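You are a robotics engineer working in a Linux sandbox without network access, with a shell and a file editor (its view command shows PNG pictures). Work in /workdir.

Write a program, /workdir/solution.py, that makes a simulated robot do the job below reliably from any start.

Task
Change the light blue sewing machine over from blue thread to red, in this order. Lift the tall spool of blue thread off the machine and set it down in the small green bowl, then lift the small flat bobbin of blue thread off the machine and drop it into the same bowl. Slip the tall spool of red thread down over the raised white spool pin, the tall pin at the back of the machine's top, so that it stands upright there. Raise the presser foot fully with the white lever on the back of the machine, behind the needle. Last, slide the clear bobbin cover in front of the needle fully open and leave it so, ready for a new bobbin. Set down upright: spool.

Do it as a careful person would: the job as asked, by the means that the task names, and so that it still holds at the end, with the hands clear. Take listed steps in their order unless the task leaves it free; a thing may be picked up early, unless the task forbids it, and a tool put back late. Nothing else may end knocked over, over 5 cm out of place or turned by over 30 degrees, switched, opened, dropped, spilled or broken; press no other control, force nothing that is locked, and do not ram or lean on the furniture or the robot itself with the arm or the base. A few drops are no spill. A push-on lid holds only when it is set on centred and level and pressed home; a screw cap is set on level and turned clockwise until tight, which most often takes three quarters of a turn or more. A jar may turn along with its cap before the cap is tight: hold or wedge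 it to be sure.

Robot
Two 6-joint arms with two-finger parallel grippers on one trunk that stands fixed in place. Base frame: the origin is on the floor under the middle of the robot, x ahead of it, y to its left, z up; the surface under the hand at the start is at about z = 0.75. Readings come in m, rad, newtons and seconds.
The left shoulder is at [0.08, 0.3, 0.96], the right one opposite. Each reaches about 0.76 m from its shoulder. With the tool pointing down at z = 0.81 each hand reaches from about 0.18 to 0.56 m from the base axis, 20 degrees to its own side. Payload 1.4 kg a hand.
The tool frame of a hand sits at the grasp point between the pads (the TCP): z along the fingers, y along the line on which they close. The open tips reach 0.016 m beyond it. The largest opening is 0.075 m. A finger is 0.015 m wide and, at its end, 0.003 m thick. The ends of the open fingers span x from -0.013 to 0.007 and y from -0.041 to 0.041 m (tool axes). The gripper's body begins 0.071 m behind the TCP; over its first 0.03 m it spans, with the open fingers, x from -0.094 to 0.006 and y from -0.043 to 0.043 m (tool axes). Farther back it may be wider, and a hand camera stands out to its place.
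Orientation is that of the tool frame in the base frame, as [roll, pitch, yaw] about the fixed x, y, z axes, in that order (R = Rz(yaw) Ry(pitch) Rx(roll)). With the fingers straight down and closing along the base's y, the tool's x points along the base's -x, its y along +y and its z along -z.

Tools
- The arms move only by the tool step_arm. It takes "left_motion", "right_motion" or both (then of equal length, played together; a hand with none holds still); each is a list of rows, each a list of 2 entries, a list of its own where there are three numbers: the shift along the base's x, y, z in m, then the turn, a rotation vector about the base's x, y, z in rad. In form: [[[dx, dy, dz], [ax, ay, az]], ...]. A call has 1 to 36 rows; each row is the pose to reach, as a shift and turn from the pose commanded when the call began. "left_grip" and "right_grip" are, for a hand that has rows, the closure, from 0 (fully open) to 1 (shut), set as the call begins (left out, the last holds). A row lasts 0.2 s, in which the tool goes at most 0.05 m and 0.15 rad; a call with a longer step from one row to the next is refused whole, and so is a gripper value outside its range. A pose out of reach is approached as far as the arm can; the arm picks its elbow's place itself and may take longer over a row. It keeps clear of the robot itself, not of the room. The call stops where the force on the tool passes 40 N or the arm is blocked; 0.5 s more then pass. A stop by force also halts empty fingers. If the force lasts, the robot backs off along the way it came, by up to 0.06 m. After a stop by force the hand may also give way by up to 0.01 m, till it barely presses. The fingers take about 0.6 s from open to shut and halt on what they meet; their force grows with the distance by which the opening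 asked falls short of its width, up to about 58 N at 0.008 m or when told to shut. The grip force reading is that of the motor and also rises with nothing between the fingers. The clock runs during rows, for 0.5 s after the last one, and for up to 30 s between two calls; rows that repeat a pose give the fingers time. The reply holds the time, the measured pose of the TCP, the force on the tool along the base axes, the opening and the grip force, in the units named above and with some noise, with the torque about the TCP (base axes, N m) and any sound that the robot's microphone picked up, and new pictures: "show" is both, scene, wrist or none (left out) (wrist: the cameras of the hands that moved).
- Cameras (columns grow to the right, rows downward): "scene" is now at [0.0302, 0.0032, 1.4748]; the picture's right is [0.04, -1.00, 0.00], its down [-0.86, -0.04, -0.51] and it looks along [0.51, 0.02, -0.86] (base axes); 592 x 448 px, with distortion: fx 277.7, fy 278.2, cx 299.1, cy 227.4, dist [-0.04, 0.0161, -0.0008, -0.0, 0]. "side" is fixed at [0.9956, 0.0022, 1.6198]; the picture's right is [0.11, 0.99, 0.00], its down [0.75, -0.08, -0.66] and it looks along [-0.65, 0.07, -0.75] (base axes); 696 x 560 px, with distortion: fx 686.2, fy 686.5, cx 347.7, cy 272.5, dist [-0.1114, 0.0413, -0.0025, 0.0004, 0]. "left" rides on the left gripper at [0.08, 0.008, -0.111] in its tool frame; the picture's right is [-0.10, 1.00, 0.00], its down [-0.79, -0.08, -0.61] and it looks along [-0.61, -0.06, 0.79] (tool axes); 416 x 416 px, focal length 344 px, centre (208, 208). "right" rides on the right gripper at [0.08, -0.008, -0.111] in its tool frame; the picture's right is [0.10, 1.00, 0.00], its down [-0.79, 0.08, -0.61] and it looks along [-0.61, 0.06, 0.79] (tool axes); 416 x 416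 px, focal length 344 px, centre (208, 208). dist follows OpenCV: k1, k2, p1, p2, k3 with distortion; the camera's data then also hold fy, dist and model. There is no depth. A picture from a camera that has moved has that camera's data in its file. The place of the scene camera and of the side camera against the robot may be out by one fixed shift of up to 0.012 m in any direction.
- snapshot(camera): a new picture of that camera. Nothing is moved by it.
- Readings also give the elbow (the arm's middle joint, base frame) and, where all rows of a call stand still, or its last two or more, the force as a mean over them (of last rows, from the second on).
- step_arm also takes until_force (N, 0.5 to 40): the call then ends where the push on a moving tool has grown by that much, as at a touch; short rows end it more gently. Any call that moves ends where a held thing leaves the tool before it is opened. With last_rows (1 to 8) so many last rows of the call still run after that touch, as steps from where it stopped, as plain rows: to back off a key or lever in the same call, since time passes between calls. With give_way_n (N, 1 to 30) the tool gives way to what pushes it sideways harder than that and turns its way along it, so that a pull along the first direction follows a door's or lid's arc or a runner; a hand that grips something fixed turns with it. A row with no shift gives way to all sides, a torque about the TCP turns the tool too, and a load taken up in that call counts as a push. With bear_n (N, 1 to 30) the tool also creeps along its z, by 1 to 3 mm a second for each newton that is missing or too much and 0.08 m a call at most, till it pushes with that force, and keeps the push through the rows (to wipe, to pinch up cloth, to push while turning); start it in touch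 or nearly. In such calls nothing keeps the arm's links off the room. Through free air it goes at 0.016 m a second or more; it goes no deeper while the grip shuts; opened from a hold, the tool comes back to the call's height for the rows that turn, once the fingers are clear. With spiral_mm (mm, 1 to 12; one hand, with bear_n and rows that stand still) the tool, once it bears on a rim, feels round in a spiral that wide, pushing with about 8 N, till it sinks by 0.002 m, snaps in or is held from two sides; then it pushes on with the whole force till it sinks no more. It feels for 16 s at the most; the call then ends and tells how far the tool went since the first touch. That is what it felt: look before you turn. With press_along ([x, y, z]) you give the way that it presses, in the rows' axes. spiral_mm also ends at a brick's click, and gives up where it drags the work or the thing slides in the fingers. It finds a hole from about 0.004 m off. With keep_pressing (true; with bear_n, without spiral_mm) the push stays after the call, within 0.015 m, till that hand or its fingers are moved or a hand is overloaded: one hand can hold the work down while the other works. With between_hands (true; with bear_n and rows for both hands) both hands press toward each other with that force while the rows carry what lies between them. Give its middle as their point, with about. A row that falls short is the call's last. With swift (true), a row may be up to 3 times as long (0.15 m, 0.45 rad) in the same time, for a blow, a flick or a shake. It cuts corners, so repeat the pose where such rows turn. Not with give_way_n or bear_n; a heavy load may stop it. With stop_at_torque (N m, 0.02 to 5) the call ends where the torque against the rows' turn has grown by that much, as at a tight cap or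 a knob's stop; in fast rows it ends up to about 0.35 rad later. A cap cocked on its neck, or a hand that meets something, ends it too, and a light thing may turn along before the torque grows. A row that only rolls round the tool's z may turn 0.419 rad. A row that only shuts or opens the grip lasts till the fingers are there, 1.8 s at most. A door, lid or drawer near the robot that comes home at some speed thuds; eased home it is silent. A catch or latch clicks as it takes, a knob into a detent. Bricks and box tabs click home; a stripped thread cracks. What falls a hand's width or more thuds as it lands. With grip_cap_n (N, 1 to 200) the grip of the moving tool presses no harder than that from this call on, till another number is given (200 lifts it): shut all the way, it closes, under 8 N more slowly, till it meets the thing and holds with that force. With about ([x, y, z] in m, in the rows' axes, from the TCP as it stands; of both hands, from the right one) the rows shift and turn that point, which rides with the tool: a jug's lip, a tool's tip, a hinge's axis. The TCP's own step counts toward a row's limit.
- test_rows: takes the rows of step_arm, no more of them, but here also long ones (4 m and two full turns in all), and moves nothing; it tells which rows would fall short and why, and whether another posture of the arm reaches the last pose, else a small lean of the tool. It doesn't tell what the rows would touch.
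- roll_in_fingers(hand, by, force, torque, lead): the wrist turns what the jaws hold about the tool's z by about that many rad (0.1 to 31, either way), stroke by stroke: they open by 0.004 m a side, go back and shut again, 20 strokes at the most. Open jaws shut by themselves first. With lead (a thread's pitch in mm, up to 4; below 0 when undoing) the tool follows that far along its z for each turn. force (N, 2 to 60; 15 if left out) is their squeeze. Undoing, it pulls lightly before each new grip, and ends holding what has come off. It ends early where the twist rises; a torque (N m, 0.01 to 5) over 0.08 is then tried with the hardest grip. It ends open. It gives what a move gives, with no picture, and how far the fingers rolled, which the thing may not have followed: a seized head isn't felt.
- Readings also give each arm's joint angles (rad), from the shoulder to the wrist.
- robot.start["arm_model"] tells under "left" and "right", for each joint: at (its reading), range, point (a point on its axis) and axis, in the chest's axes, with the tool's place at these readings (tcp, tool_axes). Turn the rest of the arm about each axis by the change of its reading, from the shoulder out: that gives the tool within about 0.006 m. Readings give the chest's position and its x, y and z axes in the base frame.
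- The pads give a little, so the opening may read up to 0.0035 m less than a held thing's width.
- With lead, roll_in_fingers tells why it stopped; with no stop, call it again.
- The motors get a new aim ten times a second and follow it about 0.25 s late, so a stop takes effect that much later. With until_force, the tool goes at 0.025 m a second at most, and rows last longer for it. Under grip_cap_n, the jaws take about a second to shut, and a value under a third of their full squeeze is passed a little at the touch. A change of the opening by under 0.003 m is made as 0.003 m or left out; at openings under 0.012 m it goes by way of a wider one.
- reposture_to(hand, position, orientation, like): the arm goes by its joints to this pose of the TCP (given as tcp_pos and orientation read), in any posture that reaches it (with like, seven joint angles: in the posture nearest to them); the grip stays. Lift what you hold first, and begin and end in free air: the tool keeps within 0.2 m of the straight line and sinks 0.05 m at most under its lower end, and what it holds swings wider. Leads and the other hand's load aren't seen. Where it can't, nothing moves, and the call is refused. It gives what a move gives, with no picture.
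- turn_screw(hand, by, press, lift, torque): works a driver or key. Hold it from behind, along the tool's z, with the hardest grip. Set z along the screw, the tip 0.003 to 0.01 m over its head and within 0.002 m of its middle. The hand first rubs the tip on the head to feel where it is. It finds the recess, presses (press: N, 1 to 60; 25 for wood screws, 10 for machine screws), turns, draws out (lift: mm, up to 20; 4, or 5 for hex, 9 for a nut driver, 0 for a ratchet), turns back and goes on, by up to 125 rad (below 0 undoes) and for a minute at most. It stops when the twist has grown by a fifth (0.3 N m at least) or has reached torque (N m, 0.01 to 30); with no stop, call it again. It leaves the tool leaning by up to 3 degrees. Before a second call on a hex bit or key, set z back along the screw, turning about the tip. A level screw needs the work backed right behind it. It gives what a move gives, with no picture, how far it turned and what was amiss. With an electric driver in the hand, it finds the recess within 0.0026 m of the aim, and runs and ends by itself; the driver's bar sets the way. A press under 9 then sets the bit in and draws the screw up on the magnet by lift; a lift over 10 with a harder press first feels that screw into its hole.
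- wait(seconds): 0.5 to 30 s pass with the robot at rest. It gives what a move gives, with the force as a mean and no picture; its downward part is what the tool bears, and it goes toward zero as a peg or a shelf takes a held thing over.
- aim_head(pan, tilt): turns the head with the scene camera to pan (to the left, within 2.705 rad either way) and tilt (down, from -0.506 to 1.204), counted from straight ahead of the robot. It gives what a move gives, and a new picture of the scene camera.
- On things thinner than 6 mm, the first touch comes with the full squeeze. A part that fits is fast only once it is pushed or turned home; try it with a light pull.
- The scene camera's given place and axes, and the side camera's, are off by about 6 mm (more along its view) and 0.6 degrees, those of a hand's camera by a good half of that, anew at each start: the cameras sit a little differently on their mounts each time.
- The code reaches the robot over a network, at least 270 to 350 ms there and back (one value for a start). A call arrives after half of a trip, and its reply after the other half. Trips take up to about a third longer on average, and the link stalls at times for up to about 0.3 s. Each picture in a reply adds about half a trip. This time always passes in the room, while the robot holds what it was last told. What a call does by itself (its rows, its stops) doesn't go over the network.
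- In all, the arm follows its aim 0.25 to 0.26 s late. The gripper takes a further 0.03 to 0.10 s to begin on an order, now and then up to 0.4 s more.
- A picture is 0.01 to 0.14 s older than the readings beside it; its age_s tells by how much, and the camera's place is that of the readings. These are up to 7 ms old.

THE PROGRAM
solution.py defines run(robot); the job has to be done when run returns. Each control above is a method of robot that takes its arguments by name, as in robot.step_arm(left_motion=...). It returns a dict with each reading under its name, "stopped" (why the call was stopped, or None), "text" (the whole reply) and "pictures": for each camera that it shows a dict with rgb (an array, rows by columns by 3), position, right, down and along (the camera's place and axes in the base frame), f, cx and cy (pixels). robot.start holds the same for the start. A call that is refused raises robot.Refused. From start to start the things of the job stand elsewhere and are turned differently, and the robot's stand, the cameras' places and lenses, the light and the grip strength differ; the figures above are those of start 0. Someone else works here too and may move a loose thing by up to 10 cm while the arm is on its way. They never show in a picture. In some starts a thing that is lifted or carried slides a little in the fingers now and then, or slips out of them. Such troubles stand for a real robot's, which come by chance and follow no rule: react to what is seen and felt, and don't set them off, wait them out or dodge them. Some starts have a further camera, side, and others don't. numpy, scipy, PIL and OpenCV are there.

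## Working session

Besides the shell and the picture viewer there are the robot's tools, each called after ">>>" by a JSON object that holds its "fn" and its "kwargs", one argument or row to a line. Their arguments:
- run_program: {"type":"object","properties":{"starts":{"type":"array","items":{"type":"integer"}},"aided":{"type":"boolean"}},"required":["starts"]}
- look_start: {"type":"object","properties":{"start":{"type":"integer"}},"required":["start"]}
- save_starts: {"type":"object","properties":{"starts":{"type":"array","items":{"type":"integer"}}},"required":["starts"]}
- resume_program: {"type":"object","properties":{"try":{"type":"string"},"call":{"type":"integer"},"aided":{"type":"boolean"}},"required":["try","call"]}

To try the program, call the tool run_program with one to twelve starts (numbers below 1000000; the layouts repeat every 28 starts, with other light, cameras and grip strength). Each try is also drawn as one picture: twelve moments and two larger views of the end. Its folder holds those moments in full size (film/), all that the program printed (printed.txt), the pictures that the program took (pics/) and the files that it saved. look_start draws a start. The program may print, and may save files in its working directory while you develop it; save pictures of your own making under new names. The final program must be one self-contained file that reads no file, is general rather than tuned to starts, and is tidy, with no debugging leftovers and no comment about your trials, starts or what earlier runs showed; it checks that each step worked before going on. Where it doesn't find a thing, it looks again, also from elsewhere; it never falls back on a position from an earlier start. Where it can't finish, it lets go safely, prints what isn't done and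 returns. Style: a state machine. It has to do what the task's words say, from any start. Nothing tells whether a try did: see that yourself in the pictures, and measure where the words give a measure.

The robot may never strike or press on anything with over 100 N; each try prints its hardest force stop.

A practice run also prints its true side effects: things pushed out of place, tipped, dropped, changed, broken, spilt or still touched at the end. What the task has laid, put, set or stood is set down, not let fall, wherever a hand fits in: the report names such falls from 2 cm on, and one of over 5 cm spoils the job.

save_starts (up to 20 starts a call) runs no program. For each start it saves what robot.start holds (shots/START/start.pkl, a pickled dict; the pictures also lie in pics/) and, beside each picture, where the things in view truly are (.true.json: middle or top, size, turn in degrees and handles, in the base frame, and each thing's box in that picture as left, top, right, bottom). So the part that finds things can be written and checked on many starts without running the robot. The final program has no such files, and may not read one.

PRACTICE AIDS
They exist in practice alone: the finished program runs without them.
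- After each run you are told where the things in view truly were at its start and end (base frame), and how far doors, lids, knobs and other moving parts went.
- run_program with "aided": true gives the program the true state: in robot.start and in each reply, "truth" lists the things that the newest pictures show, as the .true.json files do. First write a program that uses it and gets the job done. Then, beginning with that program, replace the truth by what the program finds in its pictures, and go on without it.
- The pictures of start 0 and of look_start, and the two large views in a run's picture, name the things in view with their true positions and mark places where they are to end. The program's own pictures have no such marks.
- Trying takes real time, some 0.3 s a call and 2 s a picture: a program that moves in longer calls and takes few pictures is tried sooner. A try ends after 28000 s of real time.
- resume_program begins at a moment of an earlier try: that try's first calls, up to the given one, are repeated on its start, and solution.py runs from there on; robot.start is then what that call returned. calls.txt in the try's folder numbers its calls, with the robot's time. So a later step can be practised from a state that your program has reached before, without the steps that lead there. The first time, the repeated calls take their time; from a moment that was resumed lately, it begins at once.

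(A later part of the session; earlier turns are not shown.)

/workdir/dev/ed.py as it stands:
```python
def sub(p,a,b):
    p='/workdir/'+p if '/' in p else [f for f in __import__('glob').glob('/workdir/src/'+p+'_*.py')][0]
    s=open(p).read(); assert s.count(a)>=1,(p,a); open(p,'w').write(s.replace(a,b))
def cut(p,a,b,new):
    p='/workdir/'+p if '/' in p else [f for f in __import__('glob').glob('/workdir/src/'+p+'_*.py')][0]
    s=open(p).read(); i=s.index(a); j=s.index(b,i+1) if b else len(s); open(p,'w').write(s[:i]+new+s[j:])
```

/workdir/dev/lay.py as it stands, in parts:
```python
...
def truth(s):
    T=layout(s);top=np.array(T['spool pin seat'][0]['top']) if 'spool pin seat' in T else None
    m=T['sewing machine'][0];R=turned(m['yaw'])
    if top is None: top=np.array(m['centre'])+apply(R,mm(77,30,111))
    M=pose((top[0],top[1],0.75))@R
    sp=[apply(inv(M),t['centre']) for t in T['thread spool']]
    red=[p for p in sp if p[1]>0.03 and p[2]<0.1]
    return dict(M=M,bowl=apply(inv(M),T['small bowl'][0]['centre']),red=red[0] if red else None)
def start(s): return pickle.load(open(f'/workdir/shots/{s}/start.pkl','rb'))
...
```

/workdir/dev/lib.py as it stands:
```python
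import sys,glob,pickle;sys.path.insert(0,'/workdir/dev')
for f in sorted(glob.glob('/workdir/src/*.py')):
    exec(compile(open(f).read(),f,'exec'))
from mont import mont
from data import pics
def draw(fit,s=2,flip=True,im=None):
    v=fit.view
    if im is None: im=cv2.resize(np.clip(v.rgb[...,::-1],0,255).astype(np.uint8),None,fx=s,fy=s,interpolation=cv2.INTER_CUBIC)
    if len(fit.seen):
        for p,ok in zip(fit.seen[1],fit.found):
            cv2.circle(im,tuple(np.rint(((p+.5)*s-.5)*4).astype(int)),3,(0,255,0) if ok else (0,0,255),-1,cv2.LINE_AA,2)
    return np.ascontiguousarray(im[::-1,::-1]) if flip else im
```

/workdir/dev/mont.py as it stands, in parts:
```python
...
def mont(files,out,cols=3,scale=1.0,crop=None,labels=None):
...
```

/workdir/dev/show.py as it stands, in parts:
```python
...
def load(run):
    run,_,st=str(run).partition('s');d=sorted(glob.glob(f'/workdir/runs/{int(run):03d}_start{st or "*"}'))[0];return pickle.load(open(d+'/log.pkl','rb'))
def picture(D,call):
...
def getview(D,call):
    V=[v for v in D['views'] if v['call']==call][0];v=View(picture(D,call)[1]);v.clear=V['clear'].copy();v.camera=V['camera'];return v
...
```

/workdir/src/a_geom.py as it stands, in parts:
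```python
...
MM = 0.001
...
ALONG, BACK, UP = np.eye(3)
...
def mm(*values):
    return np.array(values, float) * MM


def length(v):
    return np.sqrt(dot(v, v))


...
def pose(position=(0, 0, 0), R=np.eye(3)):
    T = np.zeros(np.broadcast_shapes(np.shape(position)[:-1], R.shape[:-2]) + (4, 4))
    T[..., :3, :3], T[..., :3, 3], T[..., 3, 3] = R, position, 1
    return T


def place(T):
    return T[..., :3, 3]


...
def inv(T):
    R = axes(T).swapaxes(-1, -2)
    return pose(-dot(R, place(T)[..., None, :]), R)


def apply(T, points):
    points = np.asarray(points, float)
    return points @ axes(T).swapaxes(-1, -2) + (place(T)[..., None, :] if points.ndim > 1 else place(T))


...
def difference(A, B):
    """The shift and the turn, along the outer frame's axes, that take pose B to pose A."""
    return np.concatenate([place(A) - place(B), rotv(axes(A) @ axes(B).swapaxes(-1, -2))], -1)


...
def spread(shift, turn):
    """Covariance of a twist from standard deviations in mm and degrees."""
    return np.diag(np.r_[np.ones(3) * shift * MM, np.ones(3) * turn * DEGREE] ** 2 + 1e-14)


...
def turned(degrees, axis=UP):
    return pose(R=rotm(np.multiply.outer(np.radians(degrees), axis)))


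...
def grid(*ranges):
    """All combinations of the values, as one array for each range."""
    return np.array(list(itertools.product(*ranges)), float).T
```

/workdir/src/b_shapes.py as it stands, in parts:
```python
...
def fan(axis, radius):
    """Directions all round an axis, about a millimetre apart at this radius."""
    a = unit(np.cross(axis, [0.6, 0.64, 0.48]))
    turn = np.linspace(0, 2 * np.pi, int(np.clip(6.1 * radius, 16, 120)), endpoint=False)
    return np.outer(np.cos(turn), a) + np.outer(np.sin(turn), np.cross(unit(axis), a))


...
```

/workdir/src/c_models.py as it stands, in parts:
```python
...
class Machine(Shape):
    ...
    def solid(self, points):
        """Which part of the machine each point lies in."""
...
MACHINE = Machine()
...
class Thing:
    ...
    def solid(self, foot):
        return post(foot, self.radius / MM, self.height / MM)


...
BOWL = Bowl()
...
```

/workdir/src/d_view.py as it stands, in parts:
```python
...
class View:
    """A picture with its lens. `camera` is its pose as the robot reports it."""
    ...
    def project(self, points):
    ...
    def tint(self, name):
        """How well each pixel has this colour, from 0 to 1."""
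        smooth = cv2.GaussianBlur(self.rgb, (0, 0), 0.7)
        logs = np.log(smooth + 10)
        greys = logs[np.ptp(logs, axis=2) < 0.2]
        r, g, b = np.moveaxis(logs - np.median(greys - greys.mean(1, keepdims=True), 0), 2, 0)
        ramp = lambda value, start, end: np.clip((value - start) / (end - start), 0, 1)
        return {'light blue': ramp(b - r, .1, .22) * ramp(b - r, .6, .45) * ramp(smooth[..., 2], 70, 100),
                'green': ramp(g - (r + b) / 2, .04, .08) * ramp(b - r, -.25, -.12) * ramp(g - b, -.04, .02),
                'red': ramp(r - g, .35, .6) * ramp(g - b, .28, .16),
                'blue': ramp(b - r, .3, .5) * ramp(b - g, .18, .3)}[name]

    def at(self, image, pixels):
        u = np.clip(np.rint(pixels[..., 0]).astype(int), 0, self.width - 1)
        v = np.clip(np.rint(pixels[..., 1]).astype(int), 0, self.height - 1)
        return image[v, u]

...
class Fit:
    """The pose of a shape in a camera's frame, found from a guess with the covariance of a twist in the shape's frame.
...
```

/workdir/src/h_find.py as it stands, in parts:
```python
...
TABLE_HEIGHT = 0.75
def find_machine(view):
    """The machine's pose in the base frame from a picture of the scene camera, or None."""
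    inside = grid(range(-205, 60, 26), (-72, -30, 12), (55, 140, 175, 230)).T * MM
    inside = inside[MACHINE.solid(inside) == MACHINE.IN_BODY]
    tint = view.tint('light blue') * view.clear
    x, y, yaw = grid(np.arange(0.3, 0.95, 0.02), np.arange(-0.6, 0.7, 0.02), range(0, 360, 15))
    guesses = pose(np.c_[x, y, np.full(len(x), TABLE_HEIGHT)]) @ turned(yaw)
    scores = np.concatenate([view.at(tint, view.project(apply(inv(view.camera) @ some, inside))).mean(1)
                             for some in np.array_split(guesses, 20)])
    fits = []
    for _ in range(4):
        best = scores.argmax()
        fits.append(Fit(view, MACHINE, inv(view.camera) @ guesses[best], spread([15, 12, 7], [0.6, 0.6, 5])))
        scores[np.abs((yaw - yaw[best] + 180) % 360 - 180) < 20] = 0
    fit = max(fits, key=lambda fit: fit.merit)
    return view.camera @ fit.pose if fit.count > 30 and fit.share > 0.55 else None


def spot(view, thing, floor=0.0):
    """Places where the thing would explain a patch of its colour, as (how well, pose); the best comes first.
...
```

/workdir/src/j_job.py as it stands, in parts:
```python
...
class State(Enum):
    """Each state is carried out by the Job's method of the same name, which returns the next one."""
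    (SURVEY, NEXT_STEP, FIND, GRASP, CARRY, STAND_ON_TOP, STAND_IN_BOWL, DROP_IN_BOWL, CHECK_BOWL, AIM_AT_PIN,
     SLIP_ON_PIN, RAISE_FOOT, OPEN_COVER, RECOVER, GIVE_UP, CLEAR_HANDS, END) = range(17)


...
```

View /tmp/m.png

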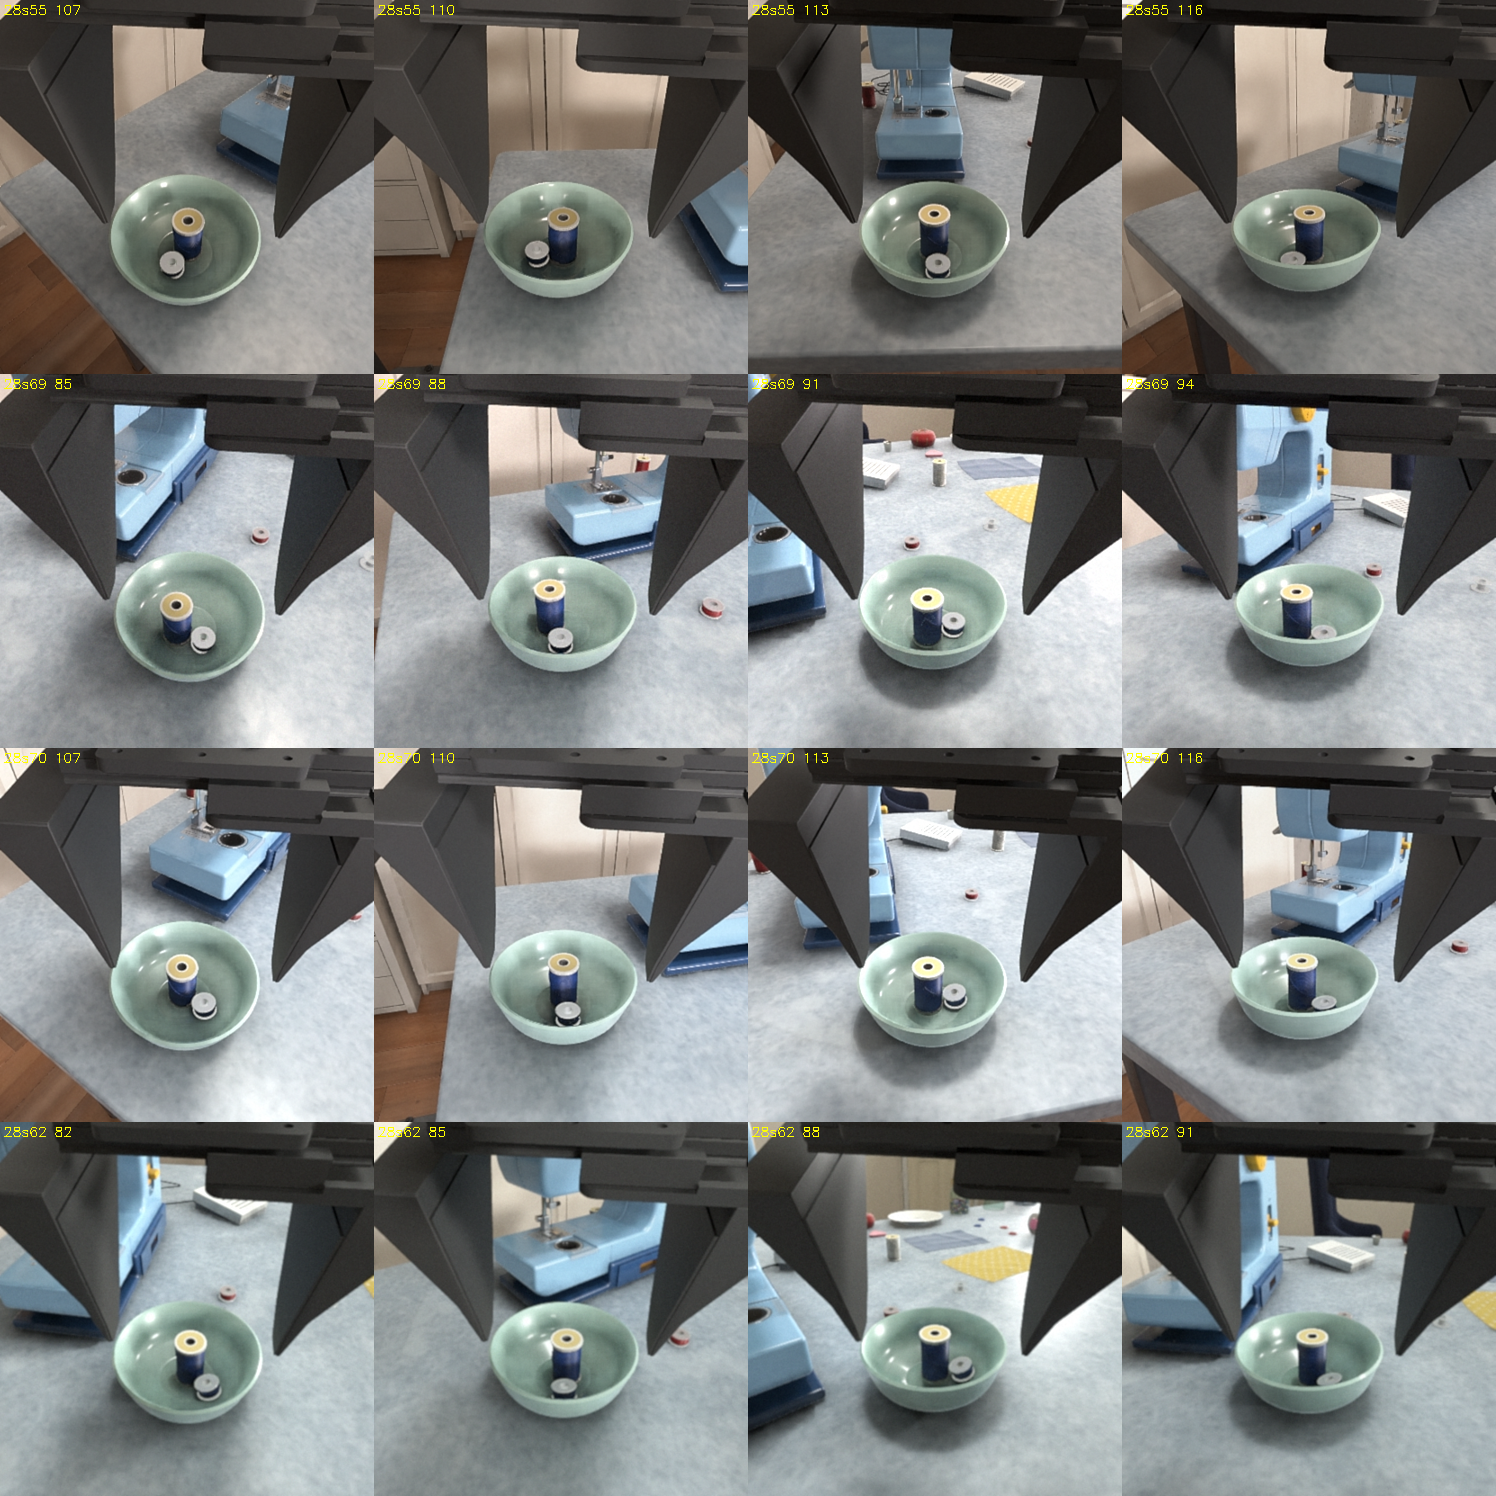

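```bash
cd /workdir/dev; cat > /tmp/t.py <<'E'
from show import *
import re
def patch(view,bowl,spool):
    outline = lambda points: cv2.convexHull(np.int32(np.rint(view.project(apply(inv(view.camera), points)))))
    inside = np.zeros_like(view.clear)
    cv2.fillConvexPoly(inside, outline(apply(bowl, 53 * MM * fan(UP, 5) + BOWL.height * UP)), 1)
    cv2.fillConvexPoly(inside, outline(apply(spool, np.r_[tuple(14.5 * MM * fan(UP, 5) + z * UP for z in mm(0, 44))])), 0)
    inside&=view.clear
    r,g,b=np.moveaxis(np.log(cv2.GaussianBlur(view.rgb,(0,0),1)+10),2,0);green=g-(r+b)/2
    pixel = length(place(bowl) - place(view.camera)) / view.focal[0]
    res=[]
    for t in (.05,.07,.09):
        m=inside&(green<np.median(green[inside>0])-t)&(view.rgb.min(2)<250)
        d=cv2.distanceTransform(np.uint8(m),cv2.DIST_L2,3).max()*pixel*2e3
        res.append(d)
    return np.round(res,1)
for d in sorted(glob.glob('/workdir/runs/02[78]_start*')):
    txt=open(d+'/out.txt').read()
    if 'CHECK_BOWL' not in txt: continue
    D=pickle.load(open(d+'/log.pkl','rb'))
    marks=[(m[1],int(m[2])) for m in re.finditer(r'== (\w+) #(\d+)',txt)]
    bowl=[f for f in D['fits'] if 'wall' in f['names'] and f['share']>.55][-1];B=pose(place(bowl['camera']@bowl['pose']))
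    out=d[-12:]
    for (n0,_),(n,a),(_,b) in zip(marks,marks[1:],marks[2:]):
        if n=='CHECK_BOWL' or n=='FIND' and n0=='STAND_IN_BOWL':
            out+=' '+n[0]
            for v in [v for v in D['views'] if a<v['call']<=b][:3]:
                sp=[f for f in D['fits'] if f['call']==v['call'] and 'side' in f['names']]
                if sp: out+=' '+str(patch(getview(D,v['call']),B,pose(place(sp[0]['camera']@sp[0]['pose']))))
    print(out)
E
python < /tmp/t.py
```

```text
/027_start30 F [6.3 3.1 1.6] C [10.9  9.3  5.6]
/027_start33 F [3.1 1.6 0. ] C [20.8 20.8 13.9]
/027_start34 F [4.4 2.2 0. ] C [11.5  9.4  6.9]
/027_start36 F [4.5 1.6 0. ] C [11.6  9.7  6.2]
/027_start39 F [6.  4.5 3.1] C [22.7 21.1 13. ] [20.6 19.6 16.9]
/027_start41 F [9.5 6.3 3.2] C [10.2  7.9  3.9] [8.4 8.  6.9] [9.6 9.6 8. ]
/027_start43 F [6.9 3.1 1.6] C [9.3 8.6 4.6] [8.  7.8 5.5] [11.   9.6  9.6]
/027_start47 F [8.5 6.1 3.1] C [8.8 6.3 4.6]
/027_start51 F [3.8 1.6 1.6] C [15.2 13.2  9.3]
/028_start28 F [1.5 0.  0. ] C [20.8 19.4  9.7]
/028_start48 F [5.3 0.  0. ] C [19.4 19.1 11.3] [9.1 8.  5.5] [20.8 19.8 11.4]
/028_start55 F [4.5 2.2 0. ] C [17.8 14.5 11.3] [19.9 19.1 12.5] [11.9 10.8  7.8]
/028_start58 F [7.8 5.3 2.2] C [9.7 8.5 4.6] [8.4 8.4 6.8] [11.   9.6  9.4]
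/028_start62 F [4.7 2.2 1.6] C [19.2 18.4 11.7] [7.  6.8 6.1] [20.2 19.  12.5]
/028_start67 F [9.4 7.6 4.5] C [14.8 13.2  9.4]
/028_start69 F [3.1 1.6 0. ] C [16.4 14.1  8.5] [12.8 12.4  6.4] [17.6 17.6 10.7]
/028_start70 F [6.  3.1 0. ] C [20.7 19.3 10.3] [10.   9.5  4.8] [19.8 18.2 10.1]
/028_start73 F [6.2 3.1 1.6] C [18.4 17.7 11.9]
/028_start75 F [4.6 3.7 3.7] C [17.5 14.8  9.7] [9.6 9.6 8. ] [17.5 17.5  9.5]
/028_start79 F [8.5 6.2 1.6] C [20.1 19.4 12.9]
```

```bash
cd /workdir/dev; cat > /tmp/t2.py <<'E'
from show import *
import re
def cases():
  for d in sorted(glob.glob('/workdir/runs/02[3478]_start*')):
    txt=open(d+'/out.txt').read() if os.path.exists(d+'/out.txt') else ''
    if 'CHECK_BOWL' not in txt: continue
    D=pickle.load(open(d+'/log.pkl','rb'))
    marks=[(m[1],int(m[2])) for m in re.finditer(r'== (\w+) #(\d+)',txt)]
    bowl=[f for f in D['fits'] if 'wall' in f['names'] and f['share']>.55][-1];B=pose(place(bowl['camera']@bowl['pose']))
    for (n0,_),(n,a),(_,b) in zip(marks,marks[1:],marks[2:]):
        if n=='CHECK_BOWL' or n=='FIND' and n0=='STAND_IN_BOWL':
            for v in [v for v in D['views'] if a<v['call']<=b][:3]:
                sp=[f for f in D['fits'] if f['call']==v['call'] and 'side' in f['names']]
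                if sp:
                    w=getview(D,v['call']);w.rgb=w.rgb.astype(np.uint8)
                    yield d[-11:].replace('_start','s').strip('/0'),n[0],w,B,pose(place(sp[0]['camera']@sp[0]['pose']))
C=list(cases());pickle.dump([(a,b,dict(w.__dict__),B,S) for a,b,w,B,S in C],open('/tmp/bowlcases.pkl','wb'));print(len(C))
ims=[];lab=[]
for name,k,v,B,S in C:
    if name in('27s41','27s43','27s47','28s58','28s67','28s79','27s34'):
        u=v.project(apply(inv(v.camera),place(B)+25*MM*UP)).astype(int);im=v.rgb[max(u[1]-80,0):u[1]+80,u[0]-80:u[0]+80].astype(np.float32)
        r,g,b=np.moveaxis(np.log(cv2.GaussianBlur(im,(0,0),1)+10),2,0);gr=g-(r+b)/2;gr=np.clip(180+(gr-np.median(gr))*1000,0,255)
        ims.append(np.concatenate([im[::-1,::-1,::-1],np.repeat(gr[::-1,::-1,None],3,2)],1).astype(np.uint8));lab.append(name+k)
mont(ims,'/tmp/m.png',5,1,labels=lab)
E
python < /tmp/t2.py
```

```text
90
```

View /tmp/m.png

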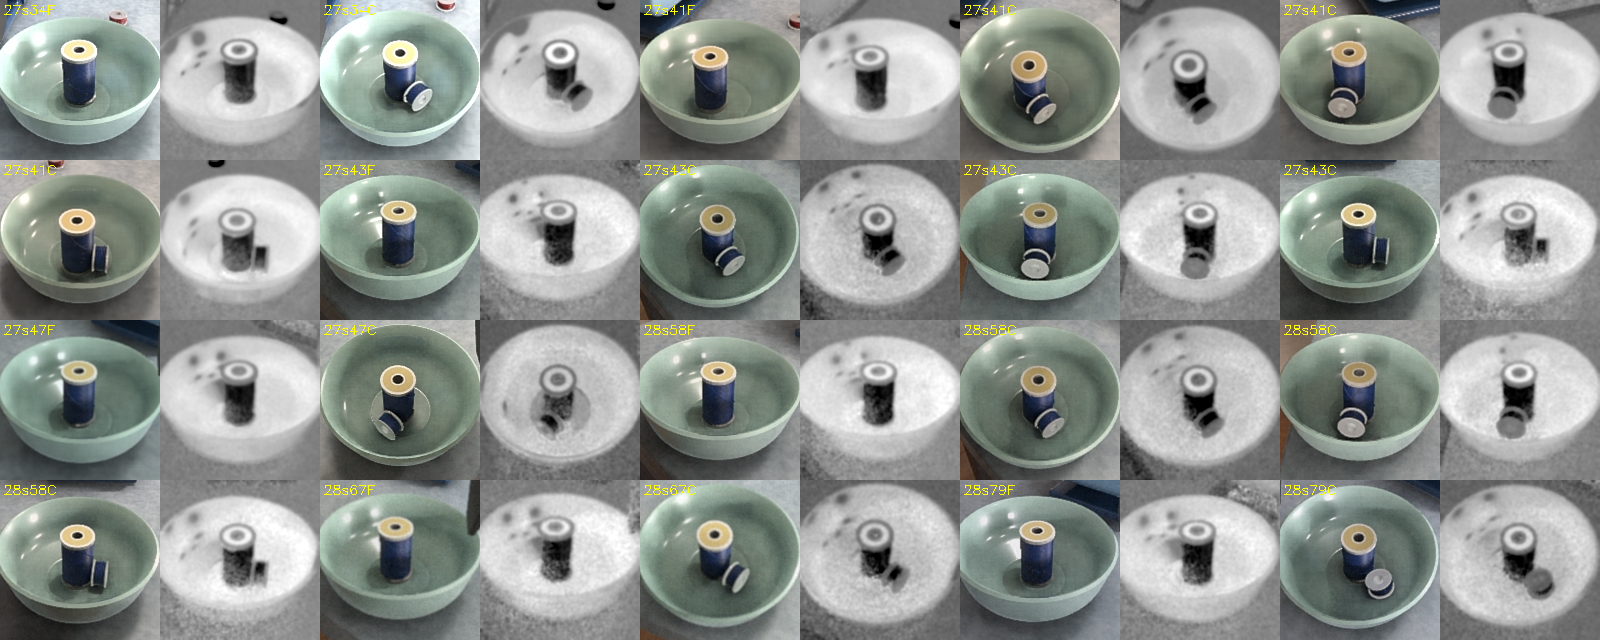

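```bash
cd /workdir/dev; cat > /tmp/t.py <<'E'
from show import *
def patch(view,bowl,spool):
    def mask(foot, radius, *heights):
        points = apply(inv(view.camera) @ foot, np.concatenate([radius * fan(UP, 5) + z * UP for z in heights]) * MM)
        return cv2.fillConvexPoly(np.zeros_like(view.clear), cv2.convexHull(np.int32(np.rint(view.project(points)))), 1) > 0
    inside = mask(bowl, 54, 46) & mask(bowl, 36, 7, 18) & ~mask(spool, 14.5, 0, 44) & (view.clear > 0)
    r,g,b=np.moveaxis(np.log(cv2.GaussianBlur(view.rgb,(0,0),1)+10),2,0);green=g-(r+b)/2
    pixel = length(place(bowl) - place(view.camera)) / view.focal[0]
    return [int((inside&(green<np.median(green[mask(bowl,54,46)])-t)).sum()*pixel**2*1e6) for t in (.06,.075,.09)]
R={'F':[],'C':[]}
for name,k,d,B,S in pickle.load(open('/tmp/bowlcases.pkl','rb')):
    v=View.__new__(View);v.__dict__.update(d);v.rgb=v.rgb.astype(np.float32)
    R[k].append((patch(v,B,S),name))
print(sorted(R['F'])[-8:]);print(sorted(R['C'])[:14]);print(len(R['F']),len(R['C']))
E
python < /tmp/t.py; grep -c . ../runs/028_start60/out.txt;  python show.py 28s60 1:3 1.5 | tail -1
```

```text
[([48, 18, 0], '27s3'), ([52, 30, 0], '27s36'), ([62, 51, 27], '24s3'), ([64, 46, 4], '27s51'), ([64, 49, 39], '23s7'), ([68, 46, 0], '28s79'), ([70, 54, 31], '28s55'), ([73, 56, 40], '24s14')]
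[([128, 84, 56], '24s14'), ([141, 80, 60], '27s47'), ([156, 130, 97], '24s12'), ([161, 90, 38], '23s1'), ([171, 150, 132], '27s41'), ([173, 161, 97], '27s43'), ([176, 141, 120], '27s43'), ([177, 162, 34], '27s41'), ([179, 134, 118], '24s19'), ([180, 153, 123], '28s58'), ([186, 100, 28], '27s41'), ([186, 138, 52], '27s43'), ([190, 151, 61], '28s58'), ([198, 168, 107], '28s62')]
34 56
24
[3]
```

```bash
cd /workdir/dev; sed -i 's/return \[int((inside&(green<np.median(green\[mask(bowl,54,46)\])-t)).sum()\*pixel\*\*2\*1e6) for t in (.06,.075,.09)\]/return [int(cv2.morphologyEx(np.uint8(inside\&(green<np.median(green[mask(bowl,54,46)])-.06)),cv2.MORPH_OPEN,np.ones((k,k))).sum()*pixel**2*1e6) for k in (5,3,7)]/' /tmp/t.py; python < /tmp/t.py
```

```text
[([20, 40, 0], '27s3'), ([32, 48, 0], '27s36'), ([41, 56, 0], '24s3'), ([43, 60, 0], '27s51'), ([48, 57, 33], '23s7'), ([51, 68, 32], '28s55'), ([54, 69, 32], '24s14'), ([57, 65, 0], '28s79')]
[([84, 131, 0], '27s47'), ([113, 123, 55], '24s14'), ([130, 150, 115], '23s1'), ([144, 150, 126], '24s12'), ([157, 167, 152], '27s43'), ([161, 168, 141], '27s43'), ([163, 174, 149], '24s19'), ([164, 169, 164], '27s41'), ([164, 176, 145], '27s41'), ([171, 176, 171], '28s58'), ([172, 186, 133], '28s62'), ([174, 179, 166], '27s41'), ([176, 183, 161], '28s58'), ([176, 192, 156], '23s7')]
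34 56
```

View /tmp/m.png

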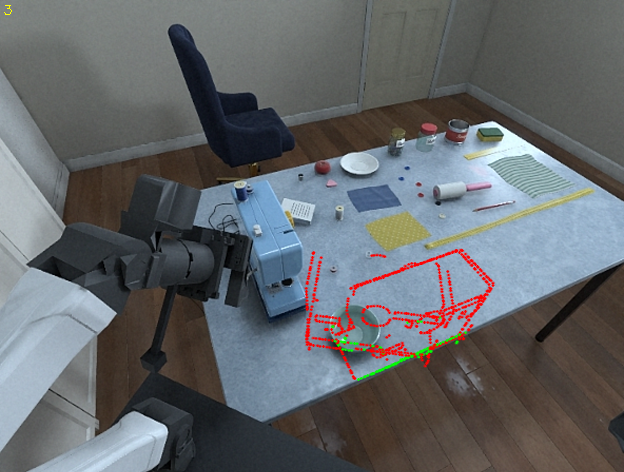

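```bash
cd /workdir; ls shots | sort -n | tr '\n' ' '; cat dev/lay.py dev/data.py; du -sh runs shots; df -h . | tail -1
```

```text
0 1 2 3 4 5 6 7 8 9 10 11 12 13 14 15 16 17 18 19 20 21 22 23 24 25 26 27 28 29 30 31 32 33 34 35 36 37 38 39 from lib import *
import json
def layout(s):
    T={}
    for f in glob.glob(f'/workdir/shots/{s}/pics/*.true.json'):
        J=json.load(open(f))
        for t in (J if isinstance(J,list) else J['things']): T.setdefault(t['name'],[]).append(t)
    return T
def truth(s):
    T=layout(s);top=np.array(T['spool pin seat'][0]['top']) if 'spool pin seat' in T else None
    m=T['sewing machine'][0];R=turned(m['yaw'])
    if top is None: top=np.array(m['centre'])+apply(R,mm(77,30,111))
    M=pose((top[0],top[1],0.75))@R
    sp=[apply(inv(M),t['centre']) for t in T['thread spool']]
    red=[p for p in sp if p[1]>0.03 and p[2]<0.1]
    return dict(M=M,bowl=apply(inv(M),T['small bowl'][0]['centre']),red=red[0] if red else None)
def start(s): return pickle.load(open(f'/workdir/shots/{s}/start.pkl','rb'))
def chain(st,side): return Chain(st['arm_model'][side], pose(st['chest position'], np.transpose(st['chest axes'])))
import pickle,numpy as np,cv2
def pics(run):
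    L=pickle.load(open(f'/workdir/runs/{run}/log.pkl','rb'));out=[]
    for e in L:
        for c,p in e['o'].get('pictures',{}).items(): out.append(dict(cam=c,p=p,o=e['o'],tag=e.get('tag','')))
    return out
def up(p): return np.ascontiguousarray(p['rgb'][::-1,::-1,::-1])
4.0G	runs
171M	shots
/dev/vda        252G  5.7G   76G   7% /
```

>>> {"fn": "save_starts", "kwargs": {
  "starts": [60,88,116,144,172,200,228,256,284,312,340,368,396,424,452,480,508,536,564,592]
}}

```text
shots/60: start.pkl, pics/000_scene.true.json, pics/000_right.true.json, pics/000_left.true.json, pics/000_side.true.json
shots/88: start.pkl, pics/000_scene.true.json, pics/000_right.true.json, pics/000_left.true.json, pics/000_side.true.json
shots/116: start.pkl, pics/000_scene.true.json, pics/000_right.true.json, pics/000_left.true.json, pics/000_side.true.json
shots/144: start.pkl, pics/000_scene.true.json, pics/000_right.true.json, pics/000_left.true.json, pics/000_side.true.json
shots/172: start.pkl, pics/000_scene.true.json, pics/000_right.true.json, pics/000_left.true.json, pics/000_side.true.json
shots/200: start.pkl, pics/000_scene.true.json, pics/000_right.true.json, pics/000_left.true.json, pics/000_side.true.json
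shots/228: start.pkl, pics/000_scene.true.json, pics/000_right.true.json, pics/000_left.true.json, pics/000_side.true.json
shots/256: start.pkl, pics/000_scene.true.json, pics/000_right.true.json, pics/000_left.true.json, pics/000_side.true.json
shots/284: start.pkl, pics/000_scene.true.json, pics/000_right.true.json, pics/000_left.true.json, pics/000_side.true.json
shots/312: start.pkl, pics/000_scene.true.json, pics/000_right.true.json, pics/000_left.true.json, pics/000_side.true.json
shots/340: start.pkl, pics/000_scene.true.json, pics/000_right.true.json, pics/000_left.true.json, pics/000_side.true.json
shots/368: start.pkl, pics/000_scene.true.json, pics/000_right.true.json, pics/000_left.true.json, pics/000_side.true.json
shots/396: start.pkl, pics/000_scene.true.json, pics/000_right.true.json, pics/000_left.true.json, pics/000_side.true.json
shots/424: start.pkl, pics/000_scene.true.json, pics/000_right.true.json, pics/000_left.true.json, pics/000_side.true.json
shots/452: start.pkl, pics/000_scene.true.json, pics/000_right.true.json, pics/000_left.true.json, pics/000_side.true.json
shots/480: start.pkl, pics/000_scene.true.json, pics/000_right.true.json, pics/000_left.true.json, pics/000_side.true.json
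shots/508: start.pkl, pics/000_scene.true.json, pics/000_right.true.json, pics/000_left.true.json, pics/000_side.true.json
shots/536: start.pkl, pics/000_scene.true.json, pics/000_right.true.json, pics/000_left.true.json, pics/000_side.true.json
shots/564: start.pkl, pics/000_scene.true.json, pics/000_right.true.json, pics/000_left.true.json, pics/000_side.true.json
shots/592: start.pkl, pics/000_scene.true.json, pics/000_right.true.json, pics/000_left.true.json, pics/000_side.true.json
```

>>> {"fn": "save_starts", "kwargs": {
  "starts": [601,602,603,604,605,606,607,608,609,610,611,612,613,614,615,616,617,618,619,621]
}}

```text
shots/601: start.pkl, pics/000_scene.true.json, pics/000_right.true.json, pics/000_left.true.json, pics/000_side.true.json
shots/602: start.pkl, pics/000_scene.true.json, pics/000_right.true.json, pics/000_left.true.json, pics/000_side.true.json
shots/603: start.pkl, pics/000_scene.true.json, pics/000_right.true.json, pics/000_left.true.json, pics/000_side.true.json
shots/604: start.pkl, pics/000_scene.true.json, pics/000_right.true.json, pics/000_left.true.json, pics/000_side.true.json
shots/605: start.pkl, pics/000_scene.true.json, pics/000_right.true.json, pics/000_left.true.json, pics/000_side.true.json
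shots/606: start.pkl, pics/000_scene.true.json, pics/000_right.true.json, pics/000_left.true.json, pics/000_side.true.json
shots/607: start.pkl, pics/000_scene.true.json, pics/000_right.true.json, pics/000_left.true.json, pics/000_side.true.json
shots/608: start.pkl, pics/000_scene.true.json, pics/000_right.true.json, pics/000_left.true.json, pics/000_side.true.json
shots/609: start.pkl, pics/000_scene.true.json, pics/000_right.true.json, pics/000_left.true.json, pics/000_side.true.json
shots/610: start.pkl, pics/000_scene.true.json, pics/000_right.true.json, pics/000_left.true.json, pics/000_side.true.json
shots/611: start.pkl, pics/000_scene.true.json, pics/000_right.true.json, pics/000_left.true.json, pics/000_side.true.json
shots/612: start.pkl, pics/000_scene.true.json, pics/000_right.true.json, pics/000_left.true.json, pics/000_side.true.json
shots/613: start.pkl, pics/000_scene.true.json, pics/000_right.true.json, pics/000_left.true.json, pics/000_side.true.json
shots/614: start.pkl, pics/000_scene.true.json, pics/000_right.true.json, pics/000_left.true.json, pics/000_side.true.json
shots/615: start.pkl, pics/000_scene.true.json, pics/000_right.true.json, pics/000_left.true.json, pics/000_side.true.json
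shots/616: start.pkl, pics/000_scene.true.json, pics/000_right.true.json, pics/000_left.true.json, pics/000_side.true.json
shots/617: start.pkl, pics/000_scene.true.json, pics/000_right.true.json, pics/000_left.true.json, pics/000_side.true.json
shots/618: start.pkl, pics/000_scene.true.json, pics/000_right.true.json, pics/000_left.true.json, pics/000_side.true.json
shots/619: start.pkl, pics/000_scene.true.json, pics/000_right.true.json, pics/000_left.true.json, pics/000_side.true.json
shots/621: start.pkl, pics/000_scene.true.json, pics/000_right.true.json, pics/000_left.true.json, pics/000_side.true.json
```

>>> {"fn": "save_starts", "kwargs": {
  "starts": [622,623,624,625,626,627,628,629,630,631,632,633,634,635,636,637,638,639,640,641]
}}

```text
shots/622: start.pkl, pics/000_scene.true.json, pics/000_right.true.json, pics/000_left.true.json, pics/000_side.true.json
shots/623: start.pkl, pics/000_scene.true.json, pics/000_right.true.json, pics/000_left.true.json, pics/000_side.true.json
shots/624: start.pkl, pics/000_scene.true.json, pics/000_right.true.json, pics/000_left.true.json, pics/000_side.true.json
shots/625: start.pkl, pics/000_scene.true.json, pics/000_right.true.json, pics/000_left.true.json, pics/000_side.true.json
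shots/626: start.pkl, pics/000_scene.true.json, pics/000_right.true.json, pics/000_left.true.json, pics/000_side.true.json
shots/627: start.pkl, pics/000_scene.true.json, pics/000_right.true.json, pics/000_left.true.json, pics/000_side.true.json
shots/628: start.pkl, pics/000_scene.true.json, pics/000_right.true.json, pics/000_left.true.json, pics/000_side.true.json
shots/629: start.pkl, pics/000_scene.true.json, pics/000_right.true.json, pics/000_left.true.json, pics/000_side.true.json
shots/630: start.pkl, pics/000_scene.true.json, pics/000_right.true.json, pics/000_left.true.json, pics/000_side.true.json
shots/631: start.pkl, pics/000_scene.true.json, pics/000_right.true.json, pics/000_left.true.json, pics/000_side.true.json
shots/632: start.pkl, pics/000_scene.true.json, pics/000_right.true.json, pics/000_left.true.json, pics/000_side.true.json
shots/633: start.pkl, pics/000_scene.true.json, pics/000_right.true.json, pics/000_left.true.json, pics/000_side.true.json
shots/634: start.pkl, pics/000_scene.true.json, pics/000_right.true.json, pics/000_left.true.json, pics/000_side.true.json
shots/635: start.pkl, pics/000_scene.true.json, pics/000_right.true.json, pics/000_left.true.json, pics/000_side.true.json
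shots/636: start.pkl, pics/000_scene.true.json, pics/000_right.true.json, pics/000_left.true.json, pics/000_side.true.json
shots/637: start.pkl, pics/000_scene.true.json, pics/000_right.true.json, pics/000_left.true.json, pics/000_side.true.json
shots/638: start.pkl, pics/000_scene.true.json, pics/000_right.true.json, pics/000_left.true.json, pics/000_side.true.json
shots/639: start.pkl, pics/000_scene.true.json, pics/000_right.true.json, pics/000_left.true.json, pics/000_side.true.json
shots/640: start.pkl, pics/000_scene.true.json, pics/000_right.true.json, pics/000_left.true.json, pics/000_side.true.json
shots/641: start.pkl, pics/000_scene.true.json, pics/000_right.true.json, pics/000_left.true.json, pics/000_side.true.json
```

```bash
cd /workdir/dev; cat > /tmp/t.py <<'E'
from lay import *
import os
S=[]
for d in sorted(glob.glob('/workdir/runs/0[12]*_start*')):
    s=int(d.split('start')[1])
    if not os.path.exists(d+'/log.pkl') or int(d.split('/')[-1][:3])<14 or any(n==s for n,*_ in S): continue
    D=pickle.load(open(d+'/log.pkl','rb'))
    if not isinstance(D,dict): continue
    P=[e['o']['pictures']['scene'] for e in D['log'][1:] if e['name']=='snapshot' and 'scene' in e['o']['pictures']]
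    if P: S.append((s,'run',P[0],truth(s%28)['M']))
for s in sorted(map(int,os.listdir('/workdir/shots'))):
    S.append((s,'shot',start(s)['pictures']['scene'],truth(s%28)['M']))
pickle.dump(S,open('/tmp/scenes.pkl','wb'));print(len(S),sum(k=='run' for _,k,*_ in S))
inside = grid(range(-205, 60, 26), (-72, -30, 12), (55, 140, 175, 230)).T * MM
inside = inside[MACHINE.solid(inside) == MACHINE.IN_BODY]
R=[]
for s,k,p,M in S:
    v=View(p);smooth = cv2.GaussianBlur(v.rgb, (0, 0), 0.7);logs = np.log(smooth + 10);greys = logs[np.ptp(logs, axis=2) < 0.2]
    r, g, b = np.moveaxis(logs - np.median(greys - greys.mean(1, keepdims=True), 0), 2, 0)
    px=v.project(apply(inv(v.camera)@M,inside));m=v.at(b-r,px);ok=v.at(smooth[...,2],px)>90
    t=v.at(b-r,v.project(apply(inv(v.camera)@M,grid(range(-350,-220,10),range(-500,-250,10),(0,)).T*MM)))
    R.append((s,np.median(m[ok]),np.median(t),np.median(v.at(smooth[...,2],px))))
R=np.array(R);np.set_printoptions(precision=2,suppress=True,linewidth=150)
print(np.percentile(R[:,1:],[0,5,25,50,75,95,100],0).T);print(np.percentile(R[:,1]-R[:,2],[0,5,50,95,100]));print(R[R[:,0]==60])
E
python < /tmp/t.py
```

```text
135 35
[[  0.03   0.06   0.29   0.32   0.34   0.36   0.49]
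 [  0.02   0.07   0.09   0.1    0.11   0.14   0.25]
 [ 85.61 120.57 165.41 189.86 213.65 232.46 252.21]]
[-0.08 -0.04  0.23  0.24  0.25]
[[ 60.     0.49   0.25 177.51]
 [ 60.     0.32   0.24 166.64]]
```

```bash
cd /workdir/dev; cat > /tmp/t.py <<'E'
from ed import *
sub('d',"ramp(b - r, .1, .22) * ramp(b - r, .6, .45) * ramp(smooth[..., 2], 70, 100)","ramp(b - r, .1, .5) * ramp(b - r, .8, .6) * ramp(smooth[..., 2], 70, 100)")
E
python < /tmp/t.py; cat > /tmp/t.py <<'E'
from lay import *
np.set_printoptions(precision=1,suppress=True,linewidth=150)
E=[];bad=[];G=[]
for s,k,p,M in pickle.load(open('/tmp/scenes.pkl','rb')):
    if k=='shot' and s%28==4 and s>100: continue
    v=View(p);T=find_machine(v)
    if T is None: bad.append((s,k));continue
    e=difference(T,M)*np.r_[[1e3]*3,[57.3]*3];E.append(e)
    if length(e[:3])>35 or length(e[3:])>4: print(s,k,e)
    v.camera=inv(T)@v.camera;t=truth(s%28)
    g=[(sc,length((place(f)-t['bowl'])[:2])*1e3) for sc,f in spot(v,BOWL)]
    if not g or g[0][1]>25 or g[0][0]<.4: G.append((s,k,np.array(g[:2]).round(2).tolist()))
print(bad,len(E),np.std(E,0),np.abs(E).max(0));print(G)
E
timeout 570 python < /tmp/t.py
```

```text
69 run [-151.3  -65.2    3.4   -0.1    0.  -179.1]
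[(4, 'shot'), (32, 'shot'), (60, 'shot'), (88, 'shot')] 113 [15.6  8.7  4.5  0.3  0.1 16.8] [151.3  65.2  14.5   0.7   0.4 179.1]
[(60, 'run', [[0.56, 1140.94]]), (69, 'run', [[0.92, 475.12], [0.47, 1278.15]])]
```

```bash
cd /workdir/dev; cat > /tmp/t.py <<'E'
from lay import *
np.set_printoptions(precision=2,suppress=True,linewidth=150)
inside = grid(range(-205, 60, 26), (-72, -30, 12), (55, 140, 175, 230)).T * MM
inside = inside[MACHINE.solid(inside) == MACHINE.IN_BODY]
x, y, yaw = grid(np.arange(0.3, 0.95, 0.02), np.arange(-0.6, 0.7, 0.02), range(0, 360, 15))
guesses = pose(np.c_[x, y, np.full(len(x), TABLE_HEIGHT)]) @ turned(yaw)
out=[]
for s,k,p,M in pickle.load(open('/tmp/scenes.pkl','rb')):
    if k=='shot' and (s%28==4 or s<610): continue
    v=View(p);smooth = cv2.GaussianBlur(v.rgb, (0, 0), 0.7);logs = np.log(smooth + 10);br=logs[...,2]-logs[...,0]
    ramp = lambda value, start, end: np.clip((value - start) / (end - start), 0, 1)
    t=np.median(v.at(br,v.project(apply(inv(v.camera),grid(np.arange(.35,.8,.02),np.arange(-.5,.3,.02),(.75,)).T))))
    T=[v.tint('light blue')*v.clear, ramp(br-t,.06,.16)*ramp(br-t,.5,.36)*ramp(smooth[...,2],70,100)*v.clear]
    px=np.concatenate([np.rint(v.project(apply(inv(v.camera) @ some, inside))).astype(np.int16) for some in np.array_split(guesses, 20)])
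    r=[]
    for tint in T:
        scores=v.at(tint,px).mean(1);rank=9
        for i in range(8):
            best=scores.argmax();e=difference(guesses[best],M)
            if length(e[:3])<.045 and length(e[3:])<.2: rank=i;break
            scores[np.abs((yaw - yaw[best] + 180) % 360 - 180) < 20] = 0
        r.append(rank)
    out.append(r)
    if max(r)>2: print(s,k,r)
out=np.array(out);print(np.bincount(out[:,0]),np.bincount(out[:,1]))
E
timeout 570 python < /tmp/t.py
```

```text
0 run [9, 9]
21 run [1, 9]
19 run [9, 1]
28 run [9, 9]
69 run [9, 9]
616 shot [9, 1]
[31 30  0  0  0  0  0  0  0  5] [26 36  0  0  0  0  0  0  0  4]
```

```bash
cd /workdir/dev; cat > /tmp/t.py <<'E'
from ed import *
cut('h',"    fits = []\n","    fit = max(fits",'''    by_yaw = [np.flatnonzero(yaw == one)[scores[yaw == one].argmax()] for one in np.unique(yaw)]
    fits = [Fit(view, MACHINE, inv(view.camera) @ guesses[best], spread([15, 12, 7], [0.6, 0.6, 5]))
            for best in sorted(by_yaw, key=lambda best: -scores[best])[:10]]
''')
E
python < /tmp/t.py; cat > /tmp/t.py <<'E'
from lay import *
import time
np.set_printoptions(precision=2,suppress=True,linewidth=150)
L=[];oi=Fit.__init__
def ni(s,*a,**k): oi(s,*a,**k);L.append(s)
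Fit.__init__=ni
R=[];t=time.time()
for s,k,p,M in pickle.load(open('/tmp/scenes.pkl','rb')):
    if k=='shot' and (s%28==4 or s<600): continue
    L.clear();v=View(p);T=find_machine(v)
    ok=[length(difference(v.camera@f.pose,M)[:3])<.03 and length(difference(v.camera@f.pose,M)[3:])<.05 for f in L]
    good=[f for f,o in zip(L,ok) if o];bad=[f for f,o in zip(L,ok) if not o]
    if not good: print(s,k,'none');continue
    g=max(good,key=lambda f:f.merit);b=max(bad,key=lambda f:f.merit)
    R.append((ok.index(True),sum(ok),g.share,g.merit,b.share,b.merit,g.merit/b.merit))
print(np.percentile(R,[0,5,50,95,100],0),time.time()-t,len(R))
E
timeout 570 python < /tmp/t.py
```

```text
[[  0.     1.     0.68  52.57   0.48  18.85   1.23]
 [  0.     2.     0.75  64.16   0.57  27.17   1.34]
 [  1.     3.     0.83  90.94   0.7   51.44   1.8 ]
 [  1.3    3.3    0.9  109.73   0.8   74.72   2.79]
 [  3.     4.     0.94 114.86   0.82  83.2    3.68]] 210.155579328537 75
```

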